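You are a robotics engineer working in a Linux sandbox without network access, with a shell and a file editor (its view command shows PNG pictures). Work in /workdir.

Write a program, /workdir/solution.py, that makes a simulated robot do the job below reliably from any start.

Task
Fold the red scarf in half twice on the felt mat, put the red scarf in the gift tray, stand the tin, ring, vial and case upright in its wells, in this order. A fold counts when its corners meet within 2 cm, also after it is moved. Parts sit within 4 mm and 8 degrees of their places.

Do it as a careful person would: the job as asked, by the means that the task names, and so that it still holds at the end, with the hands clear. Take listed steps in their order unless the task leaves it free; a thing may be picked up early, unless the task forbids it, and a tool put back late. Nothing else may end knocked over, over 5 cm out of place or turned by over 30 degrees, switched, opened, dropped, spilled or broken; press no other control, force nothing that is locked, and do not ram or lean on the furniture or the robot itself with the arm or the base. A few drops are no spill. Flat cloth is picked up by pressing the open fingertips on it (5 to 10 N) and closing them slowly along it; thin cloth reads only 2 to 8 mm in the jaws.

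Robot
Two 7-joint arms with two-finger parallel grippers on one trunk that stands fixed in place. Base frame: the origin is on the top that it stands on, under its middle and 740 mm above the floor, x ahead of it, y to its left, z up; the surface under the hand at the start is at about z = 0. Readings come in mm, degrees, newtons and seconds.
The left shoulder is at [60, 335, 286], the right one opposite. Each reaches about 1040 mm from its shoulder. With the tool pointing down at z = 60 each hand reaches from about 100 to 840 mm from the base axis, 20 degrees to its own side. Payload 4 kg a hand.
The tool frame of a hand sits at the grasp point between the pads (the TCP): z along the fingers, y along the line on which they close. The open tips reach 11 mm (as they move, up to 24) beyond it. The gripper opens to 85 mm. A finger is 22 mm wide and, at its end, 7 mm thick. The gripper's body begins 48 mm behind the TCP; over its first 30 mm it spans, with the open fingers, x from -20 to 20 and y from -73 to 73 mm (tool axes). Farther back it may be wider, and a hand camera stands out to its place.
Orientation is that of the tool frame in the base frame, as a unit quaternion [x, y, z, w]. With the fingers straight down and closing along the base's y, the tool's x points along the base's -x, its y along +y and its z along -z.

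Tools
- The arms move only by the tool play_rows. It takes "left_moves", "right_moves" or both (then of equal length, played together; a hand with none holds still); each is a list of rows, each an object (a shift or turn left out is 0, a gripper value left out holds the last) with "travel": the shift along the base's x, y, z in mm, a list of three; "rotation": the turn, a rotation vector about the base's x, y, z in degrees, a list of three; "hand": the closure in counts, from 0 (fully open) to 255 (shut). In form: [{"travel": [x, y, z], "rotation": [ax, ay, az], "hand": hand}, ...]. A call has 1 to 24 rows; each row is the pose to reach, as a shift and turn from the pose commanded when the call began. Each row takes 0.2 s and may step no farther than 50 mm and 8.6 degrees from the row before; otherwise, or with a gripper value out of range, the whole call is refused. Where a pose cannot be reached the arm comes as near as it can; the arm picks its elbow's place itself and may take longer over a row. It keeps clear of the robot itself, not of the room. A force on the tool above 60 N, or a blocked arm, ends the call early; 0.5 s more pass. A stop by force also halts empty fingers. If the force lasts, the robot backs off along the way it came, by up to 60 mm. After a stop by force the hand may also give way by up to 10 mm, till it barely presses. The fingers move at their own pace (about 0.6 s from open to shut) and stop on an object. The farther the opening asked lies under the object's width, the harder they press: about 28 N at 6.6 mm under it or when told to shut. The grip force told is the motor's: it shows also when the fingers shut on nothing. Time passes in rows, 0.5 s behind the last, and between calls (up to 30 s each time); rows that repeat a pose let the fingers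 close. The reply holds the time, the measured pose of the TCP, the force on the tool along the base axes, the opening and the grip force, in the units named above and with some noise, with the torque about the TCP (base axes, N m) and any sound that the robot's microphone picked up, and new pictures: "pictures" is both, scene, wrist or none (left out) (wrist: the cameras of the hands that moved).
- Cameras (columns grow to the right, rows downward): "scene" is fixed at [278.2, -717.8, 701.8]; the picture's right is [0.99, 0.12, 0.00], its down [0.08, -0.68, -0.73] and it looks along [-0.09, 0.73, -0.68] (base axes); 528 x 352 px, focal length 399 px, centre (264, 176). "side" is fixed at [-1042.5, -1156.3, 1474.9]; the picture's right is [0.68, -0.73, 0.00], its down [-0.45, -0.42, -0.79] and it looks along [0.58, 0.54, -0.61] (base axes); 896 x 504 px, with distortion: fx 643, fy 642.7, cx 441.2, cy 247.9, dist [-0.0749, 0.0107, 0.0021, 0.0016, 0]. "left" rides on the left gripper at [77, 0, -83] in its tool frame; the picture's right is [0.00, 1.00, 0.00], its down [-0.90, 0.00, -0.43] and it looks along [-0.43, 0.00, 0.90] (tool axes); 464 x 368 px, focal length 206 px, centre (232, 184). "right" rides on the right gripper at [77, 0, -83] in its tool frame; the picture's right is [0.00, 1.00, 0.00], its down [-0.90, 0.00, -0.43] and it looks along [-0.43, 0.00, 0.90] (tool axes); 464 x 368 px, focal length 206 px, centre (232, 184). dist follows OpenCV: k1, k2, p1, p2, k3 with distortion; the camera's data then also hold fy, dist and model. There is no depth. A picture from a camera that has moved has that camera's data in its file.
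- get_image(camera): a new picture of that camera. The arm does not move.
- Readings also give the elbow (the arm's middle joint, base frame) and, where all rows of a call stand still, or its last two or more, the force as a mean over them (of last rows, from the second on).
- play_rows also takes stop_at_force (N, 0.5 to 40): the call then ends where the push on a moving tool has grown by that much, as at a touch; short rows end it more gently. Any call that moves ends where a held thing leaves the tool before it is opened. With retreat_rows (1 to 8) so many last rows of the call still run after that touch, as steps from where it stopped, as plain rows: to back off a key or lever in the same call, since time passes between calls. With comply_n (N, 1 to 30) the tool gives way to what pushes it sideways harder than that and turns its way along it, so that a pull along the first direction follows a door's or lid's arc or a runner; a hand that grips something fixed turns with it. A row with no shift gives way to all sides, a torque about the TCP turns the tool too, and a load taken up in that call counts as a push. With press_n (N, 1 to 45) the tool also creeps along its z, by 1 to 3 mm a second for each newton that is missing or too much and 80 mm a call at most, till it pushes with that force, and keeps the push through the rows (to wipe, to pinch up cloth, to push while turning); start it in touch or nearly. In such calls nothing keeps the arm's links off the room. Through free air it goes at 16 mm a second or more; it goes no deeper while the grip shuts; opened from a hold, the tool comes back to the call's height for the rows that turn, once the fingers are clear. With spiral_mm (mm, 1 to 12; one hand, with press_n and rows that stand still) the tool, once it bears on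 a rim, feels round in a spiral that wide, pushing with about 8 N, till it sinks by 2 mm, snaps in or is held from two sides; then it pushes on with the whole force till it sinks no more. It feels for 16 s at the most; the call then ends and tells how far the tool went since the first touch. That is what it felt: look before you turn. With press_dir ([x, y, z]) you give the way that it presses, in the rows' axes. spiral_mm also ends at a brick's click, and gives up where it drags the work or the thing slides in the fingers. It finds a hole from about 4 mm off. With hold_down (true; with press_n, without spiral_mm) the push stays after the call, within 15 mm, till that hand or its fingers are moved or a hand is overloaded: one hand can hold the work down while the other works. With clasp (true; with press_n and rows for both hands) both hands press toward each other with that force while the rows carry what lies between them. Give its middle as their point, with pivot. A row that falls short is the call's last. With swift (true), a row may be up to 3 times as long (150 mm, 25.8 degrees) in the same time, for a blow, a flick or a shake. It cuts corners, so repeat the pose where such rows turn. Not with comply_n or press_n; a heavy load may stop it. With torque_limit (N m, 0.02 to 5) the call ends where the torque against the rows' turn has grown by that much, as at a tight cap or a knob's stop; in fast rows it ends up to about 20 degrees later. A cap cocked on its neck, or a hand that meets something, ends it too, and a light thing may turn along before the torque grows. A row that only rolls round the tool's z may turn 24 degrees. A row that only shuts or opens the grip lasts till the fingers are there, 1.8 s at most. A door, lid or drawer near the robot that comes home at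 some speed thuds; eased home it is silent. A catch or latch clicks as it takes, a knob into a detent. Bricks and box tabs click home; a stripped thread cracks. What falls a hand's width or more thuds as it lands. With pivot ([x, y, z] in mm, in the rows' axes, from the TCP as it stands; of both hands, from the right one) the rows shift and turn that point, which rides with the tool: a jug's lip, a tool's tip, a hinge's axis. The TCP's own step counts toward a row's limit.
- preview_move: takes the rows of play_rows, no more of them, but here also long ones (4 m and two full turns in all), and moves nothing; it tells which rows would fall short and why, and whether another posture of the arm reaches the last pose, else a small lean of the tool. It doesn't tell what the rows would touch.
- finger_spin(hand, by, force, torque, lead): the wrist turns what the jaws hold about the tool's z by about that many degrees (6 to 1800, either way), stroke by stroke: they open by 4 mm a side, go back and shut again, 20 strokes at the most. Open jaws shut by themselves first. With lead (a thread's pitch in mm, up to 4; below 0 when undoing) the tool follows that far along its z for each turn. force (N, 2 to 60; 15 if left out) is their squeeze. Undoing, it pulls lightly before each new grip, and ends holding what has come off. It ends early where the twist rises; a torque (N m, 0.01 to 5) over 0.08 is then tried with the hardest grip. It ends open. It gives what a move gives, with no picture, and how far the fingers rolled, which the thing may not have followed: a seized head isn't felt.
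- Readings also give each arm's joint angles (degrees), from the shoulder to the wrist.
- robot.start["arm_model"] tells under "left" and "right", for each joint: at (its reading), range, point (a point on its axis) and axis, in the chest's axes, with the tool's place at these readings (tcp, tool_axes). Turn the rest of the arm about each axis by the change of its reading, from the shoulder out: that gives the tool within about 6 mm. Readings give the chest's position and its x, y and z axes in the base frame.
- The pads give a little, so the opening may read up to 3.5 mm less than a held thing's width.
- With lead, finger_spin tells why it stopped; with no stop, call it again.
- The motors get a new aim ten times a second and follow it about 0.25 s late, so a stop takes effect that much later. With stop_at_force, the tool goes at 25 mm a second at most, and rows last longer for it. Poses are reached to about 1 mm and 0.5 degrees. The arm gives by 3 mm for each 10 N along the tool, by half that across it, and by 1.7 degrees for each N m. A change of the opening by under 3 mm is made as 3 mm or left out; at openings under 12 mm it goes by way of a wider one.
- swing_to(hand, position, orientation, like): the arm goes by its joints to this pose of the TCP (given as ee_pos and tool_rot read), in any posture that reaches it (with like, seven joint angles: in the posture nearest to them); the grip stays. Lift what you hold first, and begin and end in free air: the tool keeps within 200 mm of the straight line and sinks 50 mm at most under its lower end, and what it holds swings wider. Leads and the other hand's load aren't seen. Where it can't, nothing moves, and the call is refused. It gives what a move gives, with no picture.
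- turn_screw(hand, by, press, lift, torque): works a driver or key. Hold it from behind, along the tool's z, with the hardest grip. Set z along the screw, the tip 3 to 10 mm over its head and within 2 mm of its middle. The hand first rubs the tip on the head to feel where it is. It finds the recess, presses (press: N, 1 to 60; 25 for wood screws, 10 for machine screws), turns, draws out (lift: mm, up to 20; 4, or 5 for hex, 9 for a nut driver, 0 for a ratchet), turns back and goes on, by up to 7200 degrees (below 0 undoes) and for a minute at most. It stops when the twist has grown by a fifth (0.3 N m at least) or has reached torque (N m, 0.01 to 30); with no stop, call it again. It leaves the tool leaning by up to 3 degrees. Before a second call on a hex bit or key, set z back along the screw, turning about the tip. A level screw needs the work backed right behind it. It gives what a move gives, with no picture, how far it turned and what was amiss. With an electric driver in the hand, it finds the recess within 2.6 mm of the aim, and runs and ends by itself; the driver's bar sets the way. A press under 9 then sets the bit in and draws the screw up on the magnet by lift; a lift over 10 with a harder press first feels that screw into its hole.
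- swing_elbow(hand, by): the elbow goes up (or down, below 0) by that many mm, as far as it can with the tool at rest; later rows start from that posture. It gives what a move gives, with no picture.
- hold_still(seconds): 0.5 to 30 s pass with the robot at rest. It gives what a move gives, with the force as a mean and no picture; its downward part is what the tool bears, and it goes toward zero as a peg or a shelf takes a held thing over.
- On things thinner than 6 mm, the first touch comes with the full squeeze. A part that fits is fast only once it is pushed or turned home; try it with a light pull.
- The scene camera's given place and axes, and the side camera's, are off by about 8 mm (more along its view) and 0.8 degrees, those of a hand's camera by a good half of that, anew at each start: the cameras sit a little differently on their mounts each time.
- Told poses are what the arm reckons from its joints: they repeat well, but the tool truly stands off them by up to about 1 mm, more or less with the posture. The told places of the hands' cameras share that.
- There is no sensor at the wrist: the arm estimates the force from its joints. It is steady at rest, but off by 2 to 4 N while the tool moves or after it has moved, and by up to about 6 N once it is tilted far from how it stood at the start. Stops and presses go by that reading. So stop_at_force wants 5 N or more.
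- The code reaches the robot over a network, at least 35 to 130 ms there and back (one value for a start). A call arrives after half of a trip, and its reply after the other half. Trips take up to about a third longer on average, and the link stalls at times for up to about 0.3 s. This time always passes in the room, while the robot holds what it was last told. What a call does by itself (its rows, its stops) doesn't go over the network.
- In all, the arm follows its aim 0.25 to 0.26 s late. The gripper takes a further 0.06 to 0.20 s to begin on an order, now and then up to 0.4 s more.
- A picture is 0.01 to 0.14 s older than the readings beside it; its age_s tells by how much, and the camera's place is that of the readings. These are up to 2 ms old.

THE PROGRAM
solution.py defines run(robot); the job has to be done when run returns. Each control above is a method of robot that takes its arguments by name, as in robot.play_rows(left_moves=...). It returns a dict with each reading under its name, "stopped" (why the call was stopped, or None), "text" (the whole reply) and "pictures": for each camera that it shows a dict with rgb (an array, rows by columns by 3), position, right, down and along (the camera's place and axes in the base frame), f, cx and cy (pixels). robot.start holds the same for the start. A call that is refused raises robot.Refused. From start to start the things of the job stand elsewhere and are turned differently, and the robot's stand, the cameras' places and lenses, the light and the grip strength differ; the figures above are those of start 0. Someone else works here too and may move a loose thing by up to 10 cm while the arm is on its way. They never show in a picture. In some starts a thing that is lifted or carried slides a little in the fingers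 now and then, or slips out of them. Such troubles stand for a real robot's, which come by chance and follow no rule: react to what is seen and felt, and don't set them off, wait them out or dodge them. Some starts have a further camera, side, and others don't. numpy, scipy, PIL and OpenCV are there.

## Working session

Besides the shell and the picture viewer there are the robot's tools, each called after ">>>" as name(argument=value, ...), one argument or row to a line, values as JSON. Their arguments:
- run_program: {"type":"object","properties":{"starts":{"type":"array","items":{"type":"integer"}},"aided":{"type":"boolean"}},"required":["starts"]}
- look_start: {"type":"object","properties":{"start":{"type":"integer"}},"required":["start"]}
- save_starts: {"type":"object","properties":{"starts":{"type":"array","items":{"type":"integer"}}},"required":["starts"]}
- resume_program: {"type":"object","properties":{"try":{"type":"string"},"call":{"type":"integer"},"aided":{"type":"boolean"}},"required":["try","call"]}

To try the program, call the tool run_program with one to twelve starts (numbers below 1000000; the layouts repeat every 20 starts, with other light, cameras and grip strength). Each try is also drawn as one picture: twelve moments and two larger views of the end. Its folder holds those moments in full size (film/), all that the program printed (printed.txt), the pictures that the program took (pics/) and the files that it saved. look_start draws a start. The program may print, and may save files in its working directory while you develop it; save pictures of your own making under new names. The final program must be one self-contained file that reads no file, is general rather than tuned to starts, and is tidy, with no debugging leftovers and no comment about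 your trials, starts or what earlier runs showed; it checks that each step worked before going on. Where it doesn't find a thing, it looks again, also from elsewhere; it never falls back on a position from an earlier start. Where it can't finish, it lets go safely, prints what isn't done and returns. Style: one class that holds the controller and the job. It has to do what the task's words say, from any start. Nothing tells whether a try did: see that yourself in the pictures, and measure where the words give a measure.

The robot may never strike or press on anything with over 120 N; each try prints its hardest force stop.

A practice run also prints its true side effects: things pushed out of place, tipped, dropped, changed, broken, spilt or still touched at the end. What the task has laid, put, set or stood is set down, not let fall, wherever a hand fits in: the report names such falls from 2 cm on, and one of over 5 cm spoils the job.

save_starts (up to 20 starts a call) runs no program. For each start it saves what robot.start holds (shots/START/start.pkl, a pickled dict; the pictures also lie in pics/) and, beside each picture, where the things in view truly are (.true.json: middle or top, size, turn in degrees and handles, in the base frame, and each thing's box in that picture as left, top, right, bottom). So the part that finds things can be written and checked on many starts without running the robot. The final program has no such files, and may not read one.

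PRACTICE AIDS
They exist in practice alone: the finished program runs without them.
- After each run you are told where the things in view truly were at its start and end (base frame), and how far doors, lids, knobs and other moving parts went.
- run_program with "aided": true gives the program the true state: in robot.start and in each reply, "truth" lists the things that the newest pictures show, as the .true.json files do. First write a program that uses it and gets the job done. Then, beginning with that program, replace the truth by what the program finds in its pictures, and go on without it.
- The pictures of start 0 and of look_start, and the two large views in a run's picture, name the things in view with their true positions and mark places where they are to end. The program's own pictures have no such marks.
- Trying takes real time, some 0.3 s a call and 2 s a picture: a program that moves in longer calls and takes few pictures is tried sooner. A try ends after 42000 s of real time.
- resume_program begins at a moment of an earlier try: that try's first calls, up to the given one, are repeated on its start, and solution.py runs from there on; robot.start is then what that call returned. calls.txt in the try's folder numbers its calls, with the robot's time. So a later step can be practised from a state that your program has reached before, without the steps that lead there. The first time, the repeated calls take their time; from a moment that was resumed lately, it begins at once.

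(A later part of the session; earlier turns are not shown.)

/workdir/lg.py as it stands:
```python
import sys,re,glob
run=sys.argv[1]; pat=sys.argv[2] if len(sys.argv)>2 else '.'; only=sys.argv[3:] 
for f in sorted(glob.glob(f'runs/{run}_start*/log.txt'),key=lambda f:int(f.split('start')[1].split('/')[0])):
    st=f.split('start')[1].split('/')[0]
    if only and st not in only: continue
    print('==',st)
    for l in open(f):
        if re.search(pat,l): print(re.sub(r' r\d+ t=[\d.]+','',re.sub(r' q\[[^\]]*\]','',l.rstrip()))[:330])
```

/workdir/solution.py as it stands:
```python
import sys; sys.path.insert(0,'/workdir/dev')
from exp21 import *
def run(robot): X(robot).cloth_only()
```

```bash
cd /workdir; ls -d runs/021_* | tr '\n' ' '; python3 lg.py 021 '^R|^#' | cut -c1-190 | head -70; grep -v '^\s*$' runs/021_start*/solution.py -h | head -70 | cut -c1-190
```

```text
runs/021_start0 runs/021_start100 runs/021_start20 runs/021_start40 runs/021_start60 runs/021_start80 == 0
R lay1 [1,6] [-3,6] top 24 op 0.48 W 2.0 2.0
R flip2 [[18,-8],[-14,-8],[-17,-12],[13,26]] z [8,4,3,23] max 52 top 56 op 0.24 W 2.0 22.0
R flipped [[-130,-133],[-161,-133],[-164,-137],[-143,-103]] 45.0
R lift2 [[4,-38],[0,11],[15,52],[-20,-26]] z [94,35,14,73] max 121 top 236 op 0.09 W 2.0 2.0
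R lay2 [[29,-43],[-14,14],[-35,56],[21,-28]] z [3,13,8,10] max 118 top 41 op 0.26 W 2.0 2.0
R fold2 [[30,-42],[-15,14],[-36,56],[20,-28]] z [3,12,8,8] max 118 top 38 op 0.27 W 26.0 26.0
== 20
R lay1 [0,10] [-8,9] top 21 op 0.48 W 1.6 1.6
R flip2 [[4,44],[-17,-68],[4,-47],[9,71]] z [4,15,8,4] max 142 top 50 op 0.17 W 1.6 21.6
R flipped [[-85,-132],[-107,-244],[-86,-223],[-82,-107]] 48.0
== 40
R lay1 [2,9] [-5,9] top 14 op 0.45 W 1.6 1.6
R flip2 [[4,-7],[-3,4],[2,-4],[-2,8]] z [4,4,3,5] max 16 top 27 op 0.22 W 1.6 21.6
R flipped [[-143,-188],[-150,-178],[-145,-186],[-150,-173]] 27.0
R lift2 [[-4,-94],[1,92],[15,83],[-12,-82]] z [66,3,3,66] max 196 top 220 op 0.12 W 2.0 1.6
R lay2 [[29,-138],[-23,120],[-32,142],[27,-124]] z [3,12,14,4] max 287 top 54 op 0.3 W 2.0 1.6
R fold2 [[28,-139],[-22,121],[-32,145],[26,-127]] z [3,8,10,4] max 291 top 50 op 0.3 W 26.0 26.4
== 60
R lay1 [-6,8] [-3,2] top 25 op 0.48 W 2.1 1.6
R flip2 [[13,-10],[-18,-1],[-18,-3],[24,13]] z [4,3,3,10] max 45 top 45 op 0.23 W 2.1 21.6
R flipped [[-130,-164],[-159,-149],[-159,-152],[-134,-128]] 40.0
R lift2 [[6,-34],[0,9],[7,8],[-13,16]] z [93,64,63,86] max 54 top 246 op 0.07 W 2.1 2.1
R lay2 [[17,-38],[-12,9],[-13,9],[9,20]] z [3,5,3,4] max 59 top 49 op 0.2 W 2.1 2.1
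R fold2 [[16,-39],[-12,8],[-14,8],[10,23]] z [3,4,3,4] max 62 top 36 op 0.22 W 26.0 26.0
== 80
R lay1 [-12,3] [-8,3] top 25 op 0.47 W 1.5 2.0
R flip2 [[-1,4],[-5,0],[0,-2],[5,-1]] z [5,3,3,5] max 10 top 38 op 0.23 W 1.5 22.0
R flipped [[-155,-175],[-157,-176],[-153,-178],[-152,-176]] 33.0
R lift2 [[-8,-10],[6,4],[7,6],[-6,-1]] z [74,62,65,77] max 24 top 234 op 0.06 W 2.0 2.0
R lay2 [[4,-11],[-4,2],[-2,5],[2,4]] z [8,4,3,9] max 18 top 37 op 0.21 W 2.0 2.0
R fold2 [[3,-11],[-4,1],[-2,5],[2,4]] z [8,4,3,9] max 17 top 34 op 0.22 W 26.0 26.0
== 100
R lay1 [3,8] [-8,8] top 26 op 0.48 W 1.9 1.6
R flip2 [[10,-16],[-4,6],[2,2],[-8,8]] z [3,3,3,3] max 29 top 30 op 0.25 W 1.9 21.8
R flipped [[-144,-203],[-156,-181],[-151,-186],[-160,-180]] 30.0
R lift2 [[-5,-18],[6,6],[12,8],[-13,4]] z [80,65,64,71] max 35 top 224 op 0.06 W 1.9 1.9
R lay2 [[11,-19],[-3,5],[-2,5],[-5,9]] z [3,4,3,4] max 32 top 40 op 0.22 W 1.9 1.9
R fold2 [[10,-19],[-3,5],[-3,5],[-5,8]] z [3,4,3,4] max 31 top 39 op 0.23 W 25.9 25.9
import sys; sys.path.insert(0,'/workdir/dev')
from fold import *
def run(robot):
    b=Fo(robot); b.note(robot.start); k=START//20%12
    beta=(90,60,35)[k%3]; w2,ins=((50,18),(60,28))[k//3%2]; log('PAR',beta,w2,ins)
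    r=fold1(b)
    if r is None: return
    c,O,H=r; bay=c+[-108,-390]
    b.tag='open'; b.rows({'right':[{'hand':b.counts(22)}]})
    b.tag='away'; b.mv({'right':[np.r_[O+[5,-H],90],np.r_[O+[-60,-H-190],170]]})
    P=[]
    for f in np.radians(np.arange(15,181,15)):
        s=H*0.88*np.sin(f)
        P.append((np.r_[O+[-s*np.cos(np.radians(beta))-25*f/np.pi,H*np.cos(f)],36+s*np.sin(np.radians(beta))+20*f/np.pi],b.tool(90+np.degrees(f))))
    P.append((np.r_[O+[0,-H],40],b.tool(270)))
    b.tag='flip'; b.mv({'left':P},step=25); b.report('flip2')
    b.tag='open'; b.rows({'left':[{'hand':b.counts(22)}]})
    b.tag='up'; b.mv({'left':[np.r_[O+[5,-H],90],np.r_[O+[-50,-70],190]]},pictures='wrist'); b.save('flip'); log('R flipped',ri(b.sc()[0][:,:2]-O),b.sc()[1])
    h2=(H-22)/2; m=O+[10-ins+w2/2,-22-h2]; Y=(270,90)
    b.go([b.duo(m,120,90,h2,Y)])
    if not b.pinch({'left':(m+[0,h2],270),'right':(m-[0,h2],90)},w2,8,'f2',keep=1,z=6,need=1): return
    m[0]=b.pos('left')[0]; c0=np.array([c[0]-135,m[1]+40])
    b.tag='lift'; b.go([b.duo(m+[-15,0],70,90,h2,Y),b.duo(m+[-120,0],200,90,h2,Y),b.duo(c0,240,90,h2,Y,265)],step=30)
    b.rows({h:[{}]*5 for h in SIDES},pictures='both'); b.save('hang'); b.report('lift2')
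    b.tag='lay2'; b.go([b.duo(c0+[x,0],z+3,90,h2,Y,265) for x,z in LAY],step=25); b.report('lay2'); e=c0+[280,0]
    b.tag='open'; b.rows({h:[{'hand':b.counts(26)}] for h in SIDES})
    b.tag='up'; b.go([b.duo(e+[5,0],90,90,h2,Y),b.duo(e+[-70,0],200,90,h2+20,Y)],pictures='wrist'); b.save('f2'); b.report('fold2')
import sys; sys.path.insert(0,'/workdir/dev')
from fold import *
def run(robot):
    b=Fo(robot); b.note(robot.start); k=START//20%12
    beta=(90,60,35)[k%3]; w2,ins=((50,18),(60,28))[k//3%2]; log('PAR',beta,w2,ins)
    r=fold1(b)
    if r is None: return
    c,O,H=r; bay=c+[-108,-390]
    b.tag='open'; b.rows({'right':[{'hand':b.counts(22)}]})
    b.tag='away'; b.mv({'right':[np.r_[O+[5,-H],90],np.r_[O+[-60,-H-190],170]]})
    P=[]
    for f in np.radians(np.arange(15,181,15)):
        s=H*0.88*np.sin(f)
        P.append((np.r_[O+[-s*np.cos(np.radians(beta))-25*f/np.pi,H*np.cos(f)],36+s*np.sin(np.radians(beta))+20*f/np.pi],b.tool(90+np.degrees(f))))
    P.append((np.r_[O+[0,-H],40],b.tool(270)))
    b.tag='flip'; b.mv({'left':P},step=25); b.report('flip2')
    b.tag='open'; b.rows({'left':[{'hand':b.counts(22)}]})
    b.tag='up'; b.mv({'left':[np.r_[O+[5,-H],90],np.r_[O+[-50,-70],190]]},pictures='wrist'); b.save('flip'); log('R flipped',ri(b.sc()[0][:,:2]-O),b.sc()[1])
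    h2=(H-22)/2; m=O+[10-ins+w2/2,-22-h2]; Y=(270,90)
    b.go([b.duo(m,120,90,h2,Y)])
    if not b.pinch({'left':(m+[0,h2],270),'right':(m-[0,h2],90)},w2,8,'f2',keep=1,z=6,need=1): return
    m[0]=b.pos('left')[0]; c0=np.array([c[0]-135,m[1]+40])
    b.tag='lift'; b.go([b.duo(m+[-15,0],70,90,h2,Y),b.duo(m+[-120,0],200,90,h2,Y),b.duo(c0,240,90,h2,Y,265)],step=30)
    b.rows({h:[{}]*5 for h in SIDES},pictures='both'); b.save('hang'); b.report('lift2')
    b.tag='lay2'; b.go([b.duo(c0+[x,0],z+3,90,h2,Y,265) for x,z in LAY],step=25); b.report('lay2'); e=c0+[280,0]
    b.tag='open'; b.rows({h:[{'hand':b.counts(26)}] for h in SIDES})
    b.tag='up'; b.go([b.duo(e+[5,0],90,90,h2,Y),b.duo(e+[-70,0],200,90,h2+20,Y)],pictures='wrist'); b.save('f2'); b.report('fold2')
import sys; sys.path.insert(0,'/workdir/dev')
from fold import *
def run(robot):
    b=Fo(robot); b.note(robot.start); k=START//20%12
    beta=(90,60,35)[k%3]; w2,ins=((50,18),(60,28))[k//3%2]; log('PAR',beta,w2,ins)
    r=fold1(b)
    if r is None: return
    c,O,H=r; bay=c+[-108,-390]
    b.tag='open'; b.rows({'right':[{'hand':b.counts(22)}]})
    b.tag='away'; b.mv({'right':[np.r_[O+[5,-H],90],np.r_[O+[-60,-H-190],170]]})
    P=[]
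    for f in np.radians(np.arange(15,181,15)):
        s=H*0.88*np.sin(f)
        P.append((np.r_[O+[-s*np.cos(np.radians(beta))-25*f/np.pi,H*np.cos(f)],36+s*np.sin(np.radians(beta))+20*f/np.pi],b.tool(90+np.degrees(f))))
    P.append((np.r_[O+[0,-H],40],b.tool(270)))
    b.tag='flip'; b.mv({'left':P},step=25); b.report('flip2')
```

```bash
cd /workdir && ls dev | head -100 && wc -l dev/p*.py && cat dev/p3_cloth.py
```

```text
MUJOCO_LOG.TXT
__pycache__
asym.py
base.py
baycrop.py
build.py
cloth_wrapper.py
core.py
core_057.py
core_148.py
core_185.py
core_205.py
core_206.py
crop.py
dbg.py
ds.py
endcrop.py
ev.py
ev2.py
ev3.py
ev4.py
ex.py
exp.py
exp10.py
exp11.py
exp12.py
exp13.py
exp14.py
exp15.py
exp16.py
exp17.py
exp18.py
exp19.py
exp2.py
exp20.py
exp21.py
exp3.py
exp4.py
exp5.py
exp6.py
exp7.py
exp8.py
exp9.py
final.py
final_209.py
flips.py
fold.py
full_wrapper.py
lib.py
mounts.pkl
old_p3_gather.txt
old_p3_layplus.txt
p0_head.py
p1_motion.py
p2_vision.py
p3_cloth.py
p4_parts.py
pin.py
sim.py
sim2.py
t1.py
t2.py
t3.py
t4.py
t5.py
tc.py
tv1.py
vis0.py
viz.py
wrap.py
   75 dev/p0_head.py
  187 dev/p1_motion.py
  279 dev/p2_vision.py
  360 dev/p3_cloth.py
  272 dev/p4_parts.py
   11 dev/pin.py
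 1184 total
    # ------------------------------------------------------------------ finding the work

    def survey(self):
        """Finds the scarf and the tray, and learns from the scarf's hem how each camera sits on its hand."""
        self.grip(SIDES, 0, 0)
        self.strength = {side: self.now[side + "_grip_force"] for side in SIDES}
        for side in SIDES:
            self.rise(side, 330.0)
        self.grip(SIDES, 85.0)
        for side, sign in SIDES.items():
            if not self.swing(side, *self.leaning(side, [380.0, sign * 270.0, 400.0], 180.0)):
                raise RuntimeError(f"the {side} hand cannot get over the table")
        views = {side: [self.look(side)] for side in SIDES}
        square = self.flat_scarf(views["left"] + views["right"])
        for side, point in (("left", (420, 100)), ("left", (420, 480)), ("right", (420, -100)), ("right", (420, -480))):
            if square is None:
                views[side] += filter(None, [self.view_from(side, point, 400.0, 180.0)])
                square = self.flat_scarf(views[side][-1:])
        if square is None:
            raise RuntimeError("the flat scarf is not in sight")
        self.scarf = {side: square for side in SIDES}
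        self.park("right")
        for side in SIDES:
            self.study_scarf(side, views[side])
            self.park(side)
        self.find_tray(self.mounted(views["right"][0], self.mount["right"]))

    def study_scarf(self, side, views):
        sign = SIDES[side]
        for _ in range(3):
            middle, angle = self.scarf[side][:2], self.scarf[side][2]
            for offset, z, yaw, reach in (((0, 0), 340, 180, 590), ((0, 150), 200, 180 + 90 * sign, 620),
                                          ((110, 160), 140, 180, 660), ((-90, 120), 220, 180 - 90 * sign, 620)):
                point = self.within(side, middle + self.turned([offset[0], sign * offset[1]], angle), 220, reach)
                views = views + list(filter(None, [self.view_from(side, point, z, yaw + angle)]))
            mount, square, error = self.calibrate(views, self.scarf[side])
            if error < 1.5 and len(views) > 2:
                self.mount[side], self.scarf[side] = mount, square
                return
            views, self.scarf[side] = [], square
        raise RuntimeError("the views of the scarf do not agree")

    def find_tray(self, view=None):
        """Finds the insert from above, then measures its wells from two sides."""
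        rough = view and self.find_insert(view)
        for point in ((380, -200), (330, -450), (250, -650), (520, -400)):
            if rough is None:
                view = self.view_from("right", point, 380.0, 180.0)
                rough = view and self.find_insert(view)
        if rough is None:
            raise RuntimeError("the gift tray is not in sight")
        self.insert = rough

    # ------------------------------------------------------------------ handling cloth

    def press(self, rows, force):
        self.rows(rows, press_n=force, press_dir=[0, 0, -1])

    def shut(self, sides):
        """Shuts the jaws on cloth. Jaws that stall on the mat are eased off it until they bite."""
        self.grip(sides, 0)
        for _ in range(4):
            sides = [side for side in sides if self.now[side + "_grip_force"] < 0.7 * self.strength[side]]
            if sides:
                self.rows({side: [{"travel": [0, 0, 2.0], "hand": 255}] * 4 for side in sides})

    def squeeze(self, sides, start, end, force, rows=1):
        """Changes the opening while the fingertips stay pressed on the mat."""
        self.press({side: [{"hand": self.counts(w), "travel": [0, 0, self.tip(w) - self.tip(start)]}
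                           for w in np.linspace(start, end, rows + 1)[1:]] for side in sides}, force)

    def ridge(self, side, outward):
        """How deep the hem is notched between the fingers, as it is where the cloth has risen between them."""
        view = self.look(side)
        along, out = np.meshgrid(np.arange(-36.0, 37.0), np.arange(-5.0, 40.0, 0.5), indexing="ij")
        points = self.pos(side)[:2] + self.turned(np.dstack([out, along]), outward)
        tones = self.sample(view["tones"], self.project(view, np.dstack([points, np.full(out.shape, MAT)])))
        hem, along = np.where((tones[..., 1] > 0.55) & (tones[..., 2] > -0.3), out, -5.0).max(1), along[:, 0]
        beside = np.abs(along) > 20
        return (np.polyval(np.polyfit(along[beside], hem[beside], 1), along) - hem)[np.abs(along) < 8].max()

    def pinch(self, spots, angle):
        """Presses the open fingertips on at each hand's spot by an edge and closes them on a ridge of cloth."""
        empty = list(spots)
        force = float(np.clip(1.45 * np.mean(list(self.strength.values())), 22, 42))    # more would slow the jaws
        for attempt in range(4):
            landing = MAT + 1.3 + self.tip(SPAN)
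            turn = {side: self.tool(angle + 180 + 90 * SIDES[side] + BIAS + 2 * attempt) for side in empty}
            if not self.move({side: [(np.r_[spots[side], landing + above], turn[side]) for above in (20, 0)]
                              for side in empty}, grip=SPAN):
                raise RuntimeError("the fingers cannot get down to the scarf")
            self.press({side: [{}] * 4 for side in empty}, force)
            self.squeeze(empty, SPAN, 15.0, force)
            self.press({side: [{}] * 3 for side in empty}, 8.0)
            risen = [side for side in empty if self.ridge(side, angle + 90 * SIDES[side]) > 2.3 or attempt > 1]
            flat = [side for side in empty if side not in risen]
            if risen:
                self.squeeze(risen, 15.0, 4.5, 8.0)
                self.shut(risen)
            if flat:
                self.squeeze(flat, 15.0, SPAN, 6.0, rows=4)
            empty = flat + [side for side in risen if self.width(side) < 1.0]
            if not empty:
                return
            self.move({side: [self.pos(side) + 20 * UP] for side in empty})
        raise RuntimeError("the fingers get no hold of the scarf")

    def carry_cloth(self, paths, step):
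        """Moves hands that hold cloth. A stop for a lost load counts only if the jaws are empty too."""
        rows = self.spaced(paths, step)
        for _ in range(4):
            arrived = self.follow(rows)
            if min(self.width(side) for side in paths) < 0.25:
                raise RuntimeError("the scarf slipped out of the fingers")
            if arrived:
                return
            side = next(iter(paths))
            passed = int(np.argmin([np.linalg.norm(row[side][0] - self.pos(side)) for row in rows]))
            rows = self.spaced({side: [row[side] for row in rows[passed:]] for side in paths}, 49.0)
        raise RuntimeError("the hands cannot carry the scarf on")

    def cloth_outline(self, view, z):
        """The scarf's outline on the level z."""
        contours = cv2.findContours(self.cloth(view), cv2.RETR_EXTERNAL, cv2.CHAIN_APPROX_NONE)[0]
        if not contours or len(contours[0]) < 40:
            raise RuntimeError("the scarf is not where it was laid")
        return self.ground(view, contours[0][:, 0].astype(float), z)

    @staticmethod
    def corner(outline, signs):
        """Where the outermost edges meet at the corner that points along these signs of x and y."""
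        points = outline * signs
        tip = points[points.sum(1).argmax()]
        return points[np.linalg.norm(points - tip, axis=1) < 25].max(0) * signs

    def fold_once(self):
        """Lifts the scarf by the middles of two opposite edges and lays it down halved. Both hands keep hold."""
        middle, angle = self.scarf["left"][:2], self.scarf["left"][2]
        spots = {side: self.scarf[side][:2] + self.turned([-1.0 * (sign > 0), sign * PINCH], self.scarf[side][2])
                 for side, sign in SIDES.items()}
        for side, sign in SIDES.items():
            if not self.travel(side, np.r_[spots[side], 130.0], self.tool(angle + 180 + 90 * sign)):
                raise RuntimeError("the scarf's edge is out of reach")
        self.pinch(spots, angle)

        def both(waypoints):
            """Poses of the hands for places of the crease's middle; they lean back, about the crease."""
            paths = {side: [] for side in SIDES}
            for point, z, lean in waypoints:
                turn = Rot.from_rotvec(np.r_[self.heading(angle - 90), 0] * np.radians(lean))
                for side, sign in SIDES.items():
                    place = np.r_[point + self.turned([0, sign * HALF], angle), z - 20] + 20 * turn.apply(UP)
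                    paths[side].append((place, turn * self.tool(angle + 180 + 90 * sign)))
            return paths

        hang = middle + self.turned([590.0 - middle[0], np.clip(100.0 - middle[1], -25, 110)], angle)
        self.carry_cloth(both([(middle, 100, 0), (middle, 235, 5), (hang, 235, 20)]), 35.0)
        self.rows({side: [{}] * 5 for side in SIDES})
        back = -self.heading(angle)
        self.carry_cloth(both([(hang + back * run, z, lean) for run, z, lean in
                               ((30, 222, 20), (55, 190, 20), (255, 50, 3), (280, 36, 0))]), 25.0)
        return hang + back * 280, angle

    def fold_again(self, crease, angle):
        """The left hand turns its end of the crease over onto the other one. Gives the open corner, roughly."""
        def at(x, y, z):
            return np.r_[crease + self.turned([x, y], angle), z]

        self.grip(["right"], 26.0)
        self.move({"right": [at(-5, -HALF, 110)]})
        half = self.turned(self.outline_from(at(150, -100, 240), angle) - crease, -angle)
        far, near = self.corner(half, (1, 1)), self.corner(half, (1, -1))
        shift = np.clip(self.flip_shift(far, near), -25, 25)
        self.travel("right", *self.leaning("right", at(110, -HALF - 300, 240), 180.0))
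        path = []
        for bearing, elevation, radius, roll in FLIP:
            out, up = radius * self.heading(elevation)
            rot = (Rot.from_rotvec(np.r_[self.heading(bearing + angle), 0] * np.radians(roll))
                   * self.tool(180.0 + angle + bearing - LEAD * self.heading(bearing)[0]))
            point = at(*(out * self.heading(bearing) + shift * (90 - bearing) / 180), MAT + 0.5 + up)
            path.append((point - 16 * rot.apply(UP), rot))
        self.carry_cloth({"left": path}, 25.0)
        self.rows({"left": [{"hand": self.counts(12), "travel": [*self.turned([-5, 0], angle), 0]}] * 2})
        self.move({"left": [self.pos("left") + 12 * UP]}, step=6.0)     # opening wide down here would push the top layer
        self.grip(["left"], 22.0)
        self.move({"left": [self.pos("left") + 60 * UP]}, step=20.0)
        return at(*near, 0)[:2]

    def outline_from(self, pos, angle):
        view = self.view_from("right", self.within("right", pos[:2], 250, 660), pos[2], 180.0 + angle)
        if view is None:
            raise RuntimeError("the right hand cannot get over the scarf to look at it")
        return self.cloth_outline(view, MAT + 1)

    def flip_shift(self, far, near):
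        """Where the hand has to end so that the far corners come down just past the near ones: lifting draws them in."""
        ahead, aside = near[0] - far[0] + 12, far[1] + near[1]
        return 0.8 * ahead, 0.8 * (aside - ahead)

    def open_edge(self, corner, angle):
        """The open corner of the twice folded scarf, and from there the end of the edge where the creases lie."""
        self.rise("left", 130.0)
        self.travel("left", *self.leaning("left", np.r_[corner + self.turned([-130, 260], angle), 200.0], 270.0 + angle))
        outline = self.turned(self.outline_from(np.r_[corner + self.turned([-110, 20], angle), 160.0], angle), -angle)
        corner = self.corner(outline, (1, -1))
        x, y = (outline - corner).T
        end = x[y < 45].min() + 3
        return self.turned(corner, angle), np.array([end, y[x < end + 40].min()])

    def raise_edge(self, corner, angle):
        """The left hand takes the two creases and lifts the edge, so that the four corners rise from the mat."""
        def at(x, y, z):
            return np.r_[corner + self.turned([x, y], angle), z]

        def jaws(width, above=0.0):
            return at(end[0] + depth - width / 2, end[1] + 15, MAT + 2.5 + above + self.tip(width))

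        scrape = Rot.from_rotvec(np.r_[self.heading(angle - 90), 0] * np.radians(2))        # the outer finger is lower
        for depth in (48.0, 58.0, 68.0):
            corner, end = self.open_edge(corner, angle)
            span, lookout = depth + 14, self.leaning("right", at(40, -30, 180), 110.0 + angle)
            if not (self.travel("right", *lookout, grip=0.0)
                    and self.travel("left", jaws(span, 70), scrape * self.tool(270.0 + angle), grip=span)
                    and self.move({"left": [jaws(span, 15), jaws(span, 1)]}, step=25.0)):
                raise RuntimeError("the hands cannot get at the folded scarf")
            self.press({"left": [{}] * 4}, 8.0)
            self.press({"left": [{"hand": self.counts(w), "travel": (jaws(w) - jaws(span)).tolist()}
                                 for w in np.linspace(span, 7, 8)[1:]]}, 8.0)
            self.shut(["left"])
            start, outward = self.pos("left"), np.r_[self.heading(225.0 + angle), 0]
            arm = (start - at(0, 0, 0)) @ outward
            path = [(start + (arm + 13 * f) * (self.heading(65 * f) @ [outward, UP]) - arm * outward,
                     self.tool(270.0 + angle + 17 * f, 12 * f)) for f in np.linspace(0, 1, 7)]
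            self.move({"left": path[1:]}, step=15.0)
            bare = np.array([at(x, y, MAT) for x in range(-130, -70, 3) for y in range(8, 26, 3)])
            view = self.look("right")
            if self.width("left") > 0.25 and self.red_share(view, bare) < 0.3:
                return view, lookout
            self.move({"left": path[::-1]}, step=15.0)
            self.grip(["left"], 30.0)
        raise RuntimeError("the fingers do not get both creases of the scarf")

    def red_share(self, view, points):
        tones = self.sample(view["tones"], self.project(view, points))
        return np.mean((tones[:, 1] > 0.65) & (tones[:, 2] > -0.25))

    def take_corners(self, view, lookout, angle):
        """The right hand closes on the four raised corners, its lower finger gliding in under them."""
        def jaws(width, above=0.0):
            lower = np.r_[corner, MAT + 11 + above] + depth * inward + 0.6 * width * aside
            return lower - lean.apply(aside) * width / 2 - rot.apply(UP) * self.tip(width)

        inward, aside = np.r_[self.heading(135.0 + angle), 0], np.r_[self.heading(225.0 + angle), 0]
        lean = Rot.from_rotvec(np.cross(UP, aside) * np.radians(20))
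        rot = lean * self.tool(135.0 + angle, 44.0)
        for depth, least in ((34.0, 1.7), (40.0, 1.0), (44.0, 1.0)):        # fewer than four layers read thinner
            outline = self.cloth_outline(view, 14.0)
            corner = outline[np.argmin(outline @ inward[:2])]
            way = [(jaws(66, 70) - 50 * inward, rot), jaws(66, 25) - 25 * inward, jaws(66)]
            if not self.move({"right": way}, step=25.0, grip=66.0):
                raise RuntimeError("the right hand cannot get at the scarf's corners")
            self.rows({"right": [{"hand": self.counts(w), "travel": (jaws(w) - jaws(66)).tolist()}
                                 for w in (56, 46, 36, 26, 16, 6, 0)]})
            if self.width("right") > least:
                return
            self.move({"right": [jaws(20)]}, grip=20.0)
            self.move({"right": [jaws(20) - 45 * inward, jaws(20, 70) - 60 * inward, lookout]}, step=25.0)
            self.move({"left": [self.pos("left") - 12 * aside + 8 * UP]}, step=8.0)
            self.grip(["right"], 0.0)
            view = self.look("right")
        raise RuntimeError("the fingers get no hold of the scarf's corners")

    def abreast(self, middle, z, bearing, half, roll):
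        """Poses of the hands that hold an edge of this bearing. They lean apart, and farther where their reach asks."""
        along, across = np.r_[self.heading(bearing), 0], np.r_[self.heading(bearing - 90), 0]
        poses = {}
        for side, least, most in (("left", 22, 41), ("right", 5, 33)):
            tip = np.r_[middle, z] + SIDES[side] * half * along
            tilts, rolls = np.radians(np.mgrid[least:most, -40:41].reshape(2, -1, 1))
            wrists = tip + (WRIST + self.tip(0)) * (SIDES[side] * np.sin(tilts) * along
                                                    + np.cos(tilts) * (np.sin(rolls) * across + np.cos(rolls) * UP))
            reach = np.linalg.norm(wrists - self.shoulder[side], axis=1)
            room = np.min([np.linalg.norm((wrists - post)[:, :2], axis=1)
                           for post in (self.chest, *self.shoulder.values())], 0)
            cramp = np.max([NEAR - reach, reach - FAR, 200 - room, 0 * reach], 0)
            best = np.argmin(cramp + ((rolls - np.radians(roll)) ** 2 + tilts ** 2)[:, 0] * 30)
            rot = (Rot.from_rotvec(along * rolls[best]) * Rot.from_rotvec(-SIDES[side] * across * tilts[best])
                   * self.tool(bearing + 45 + 45 * SIDES[side]))
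            poses[side] = tip - self.tip(0) * rot.apply(UP), rot
        return poses

    def stow_scarf(self, corner, angle):
        """Both hands lift the folded scarf by its open edge and lay it flat in the bay."""
        def carry(stations, step):
            poses = [self.abreast(middle, z, bearing, half, roll) for middle, z, bearing, roll in stations]
            self.carry_cloth({side: [pose[side] for pose in poses] for side in SIDES}, step)

        self.take_corners(*self.raise_edge(corner, angle), angle)
        left, right = (self.pos(side) + self.tip(0) * self.ori(side).apply(UP) for side in SIDES)
        half, bearing = np.linalg.norm(left - right) / 2 + 2, self.bearing(left - right) % 360
        start = (left + right)[:2] / 2 + 35 * self.heading(bearing - 90)
        carry([((start + (left + right)[:2] / 2) / 2, 115, bearing, 0), (start, HANG, bearing, 0)], 25.0)
        ahead, square = self.heading(self.insert[5]), 90.0 + self.insert[5]
        bay = self.insert[:2] + self.turned([0, BAY + 2], self.insert[5])
        way = bay + LAY[0][0] * ahead - start
        carry([(start + way * f, HANG, bearing + (square - bearing) * min(1, 1.5 * f), 0)
               for f in np.linspace(0, 1, 9)[1:]], 30.0)
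        self.rows({side: [{}] * 4 for side in SIDES})
        carry([(bay + run * ahead, z, square, roll) for run, z, roll in LAY], 18.0)
        self.release(square)
        view = self.view_from("right", self.within("right", bay, 260, 640), 220.0, 180.0)
        x, y = self.in_tray_frame(self.cloth_outline(view, 10.0)).T
        self.report_bay(x, y)
        if np.abs(x).max() > 118 or np.abs(y - BAY).max() > 118:
            raise RuntimeError("the scarf does not lie inside the tray's bay")

    def release(self, square):
        """Lets go of the open edge and combs it down, away from the rest: it would stay standing up."""
        def shifted(point, x, y, z):
            return point + np.r_[self.turned([x, y], self.insert[5]), z]

        for side in SIDES:
            if side == "right":
                self.move({side: [shifted(self.pos(side), -5, -9, 0)]}, step=6.0)
            start, held = self.pos(side), (self.pos(side) + self.tip(0) * self.ori(side).apply(UP)) * (1, 1, 0)
            self.grip([side], 12, 22)
            self.move({side: [shifted(start, x, 0, z) for x, z in ((-18, 4), (-22, 25), (-10, 60), (20, 110))]}, step=12.0)
        self.park("left")
        self.pat([shifted(held, *place) for place in ((12, 0, 55), (5, -5, 40), (-23, -14, 9), (-23, -14, 60))], square)
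        self.smooth(shifted(held, 8, -11, 10), square)

    def fingertips(self, point, rot):
        """The pose of the hand whose shut fingertips end at this point, however it leans."""
        fingers = rot.apply(UP)
        return point - self.tip(0) * fingers + 10 * np.linalg.norm(fingers[:2]) * UP, rot

    def pat(self, stroke, square):
        """Tips the standing corners over with the shut fingertips."""
        _, rot = self.leaning("right", stroke[2] + self.tip(0) * UP, square)
        path = [self.fingertips(point, rot) for point in stroke]
        if not (self.move({"right": path[:1]}, grip=0.0) and self.move({"right": path[1:]}, step=12.0)):
            raise RuntimeError("the fingers cannot lay the scarf's corner down")

    def smooth(self, point, square):
        """Pins the scarf down near its open corner with one fingertip and strokes the corner flat with the other."""
        _, rot = self.leaning("right", point + self.tip(0) * UP, square, toward=square)
        ahead = np.r_[self.heading(square - 90), 0]
        path = [self.fingertips(point + run * ahead + z * UP, rot) for run, z in ((12, 45), (5, 20), (0, 0))]
        if not (self.move({"right": path[:1]}, grip=0.0) and self.move({"right": path[1:]}, step=8.0)):
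            raise RuntimeError("the fingers cannot smooth the scarf's corner")
        self.press({"right": [{}] * 4}, 4.0)
        self.press({"right": [{"hand": self.counts(w),
                               "travel": (rot.apply(UP) * (self.tip(0) - self.tip(w)) - ahead * w / 2).tolist()}
                              for w in np.linspace(0, 40, 7)[1:]]}, 4.0)
        self.move({"right": [self.pos("right") + 50 * UP]}, step=12.0)
        self.rise("right", 130.0)

    def report_bay(self, x, y):
        pass
```

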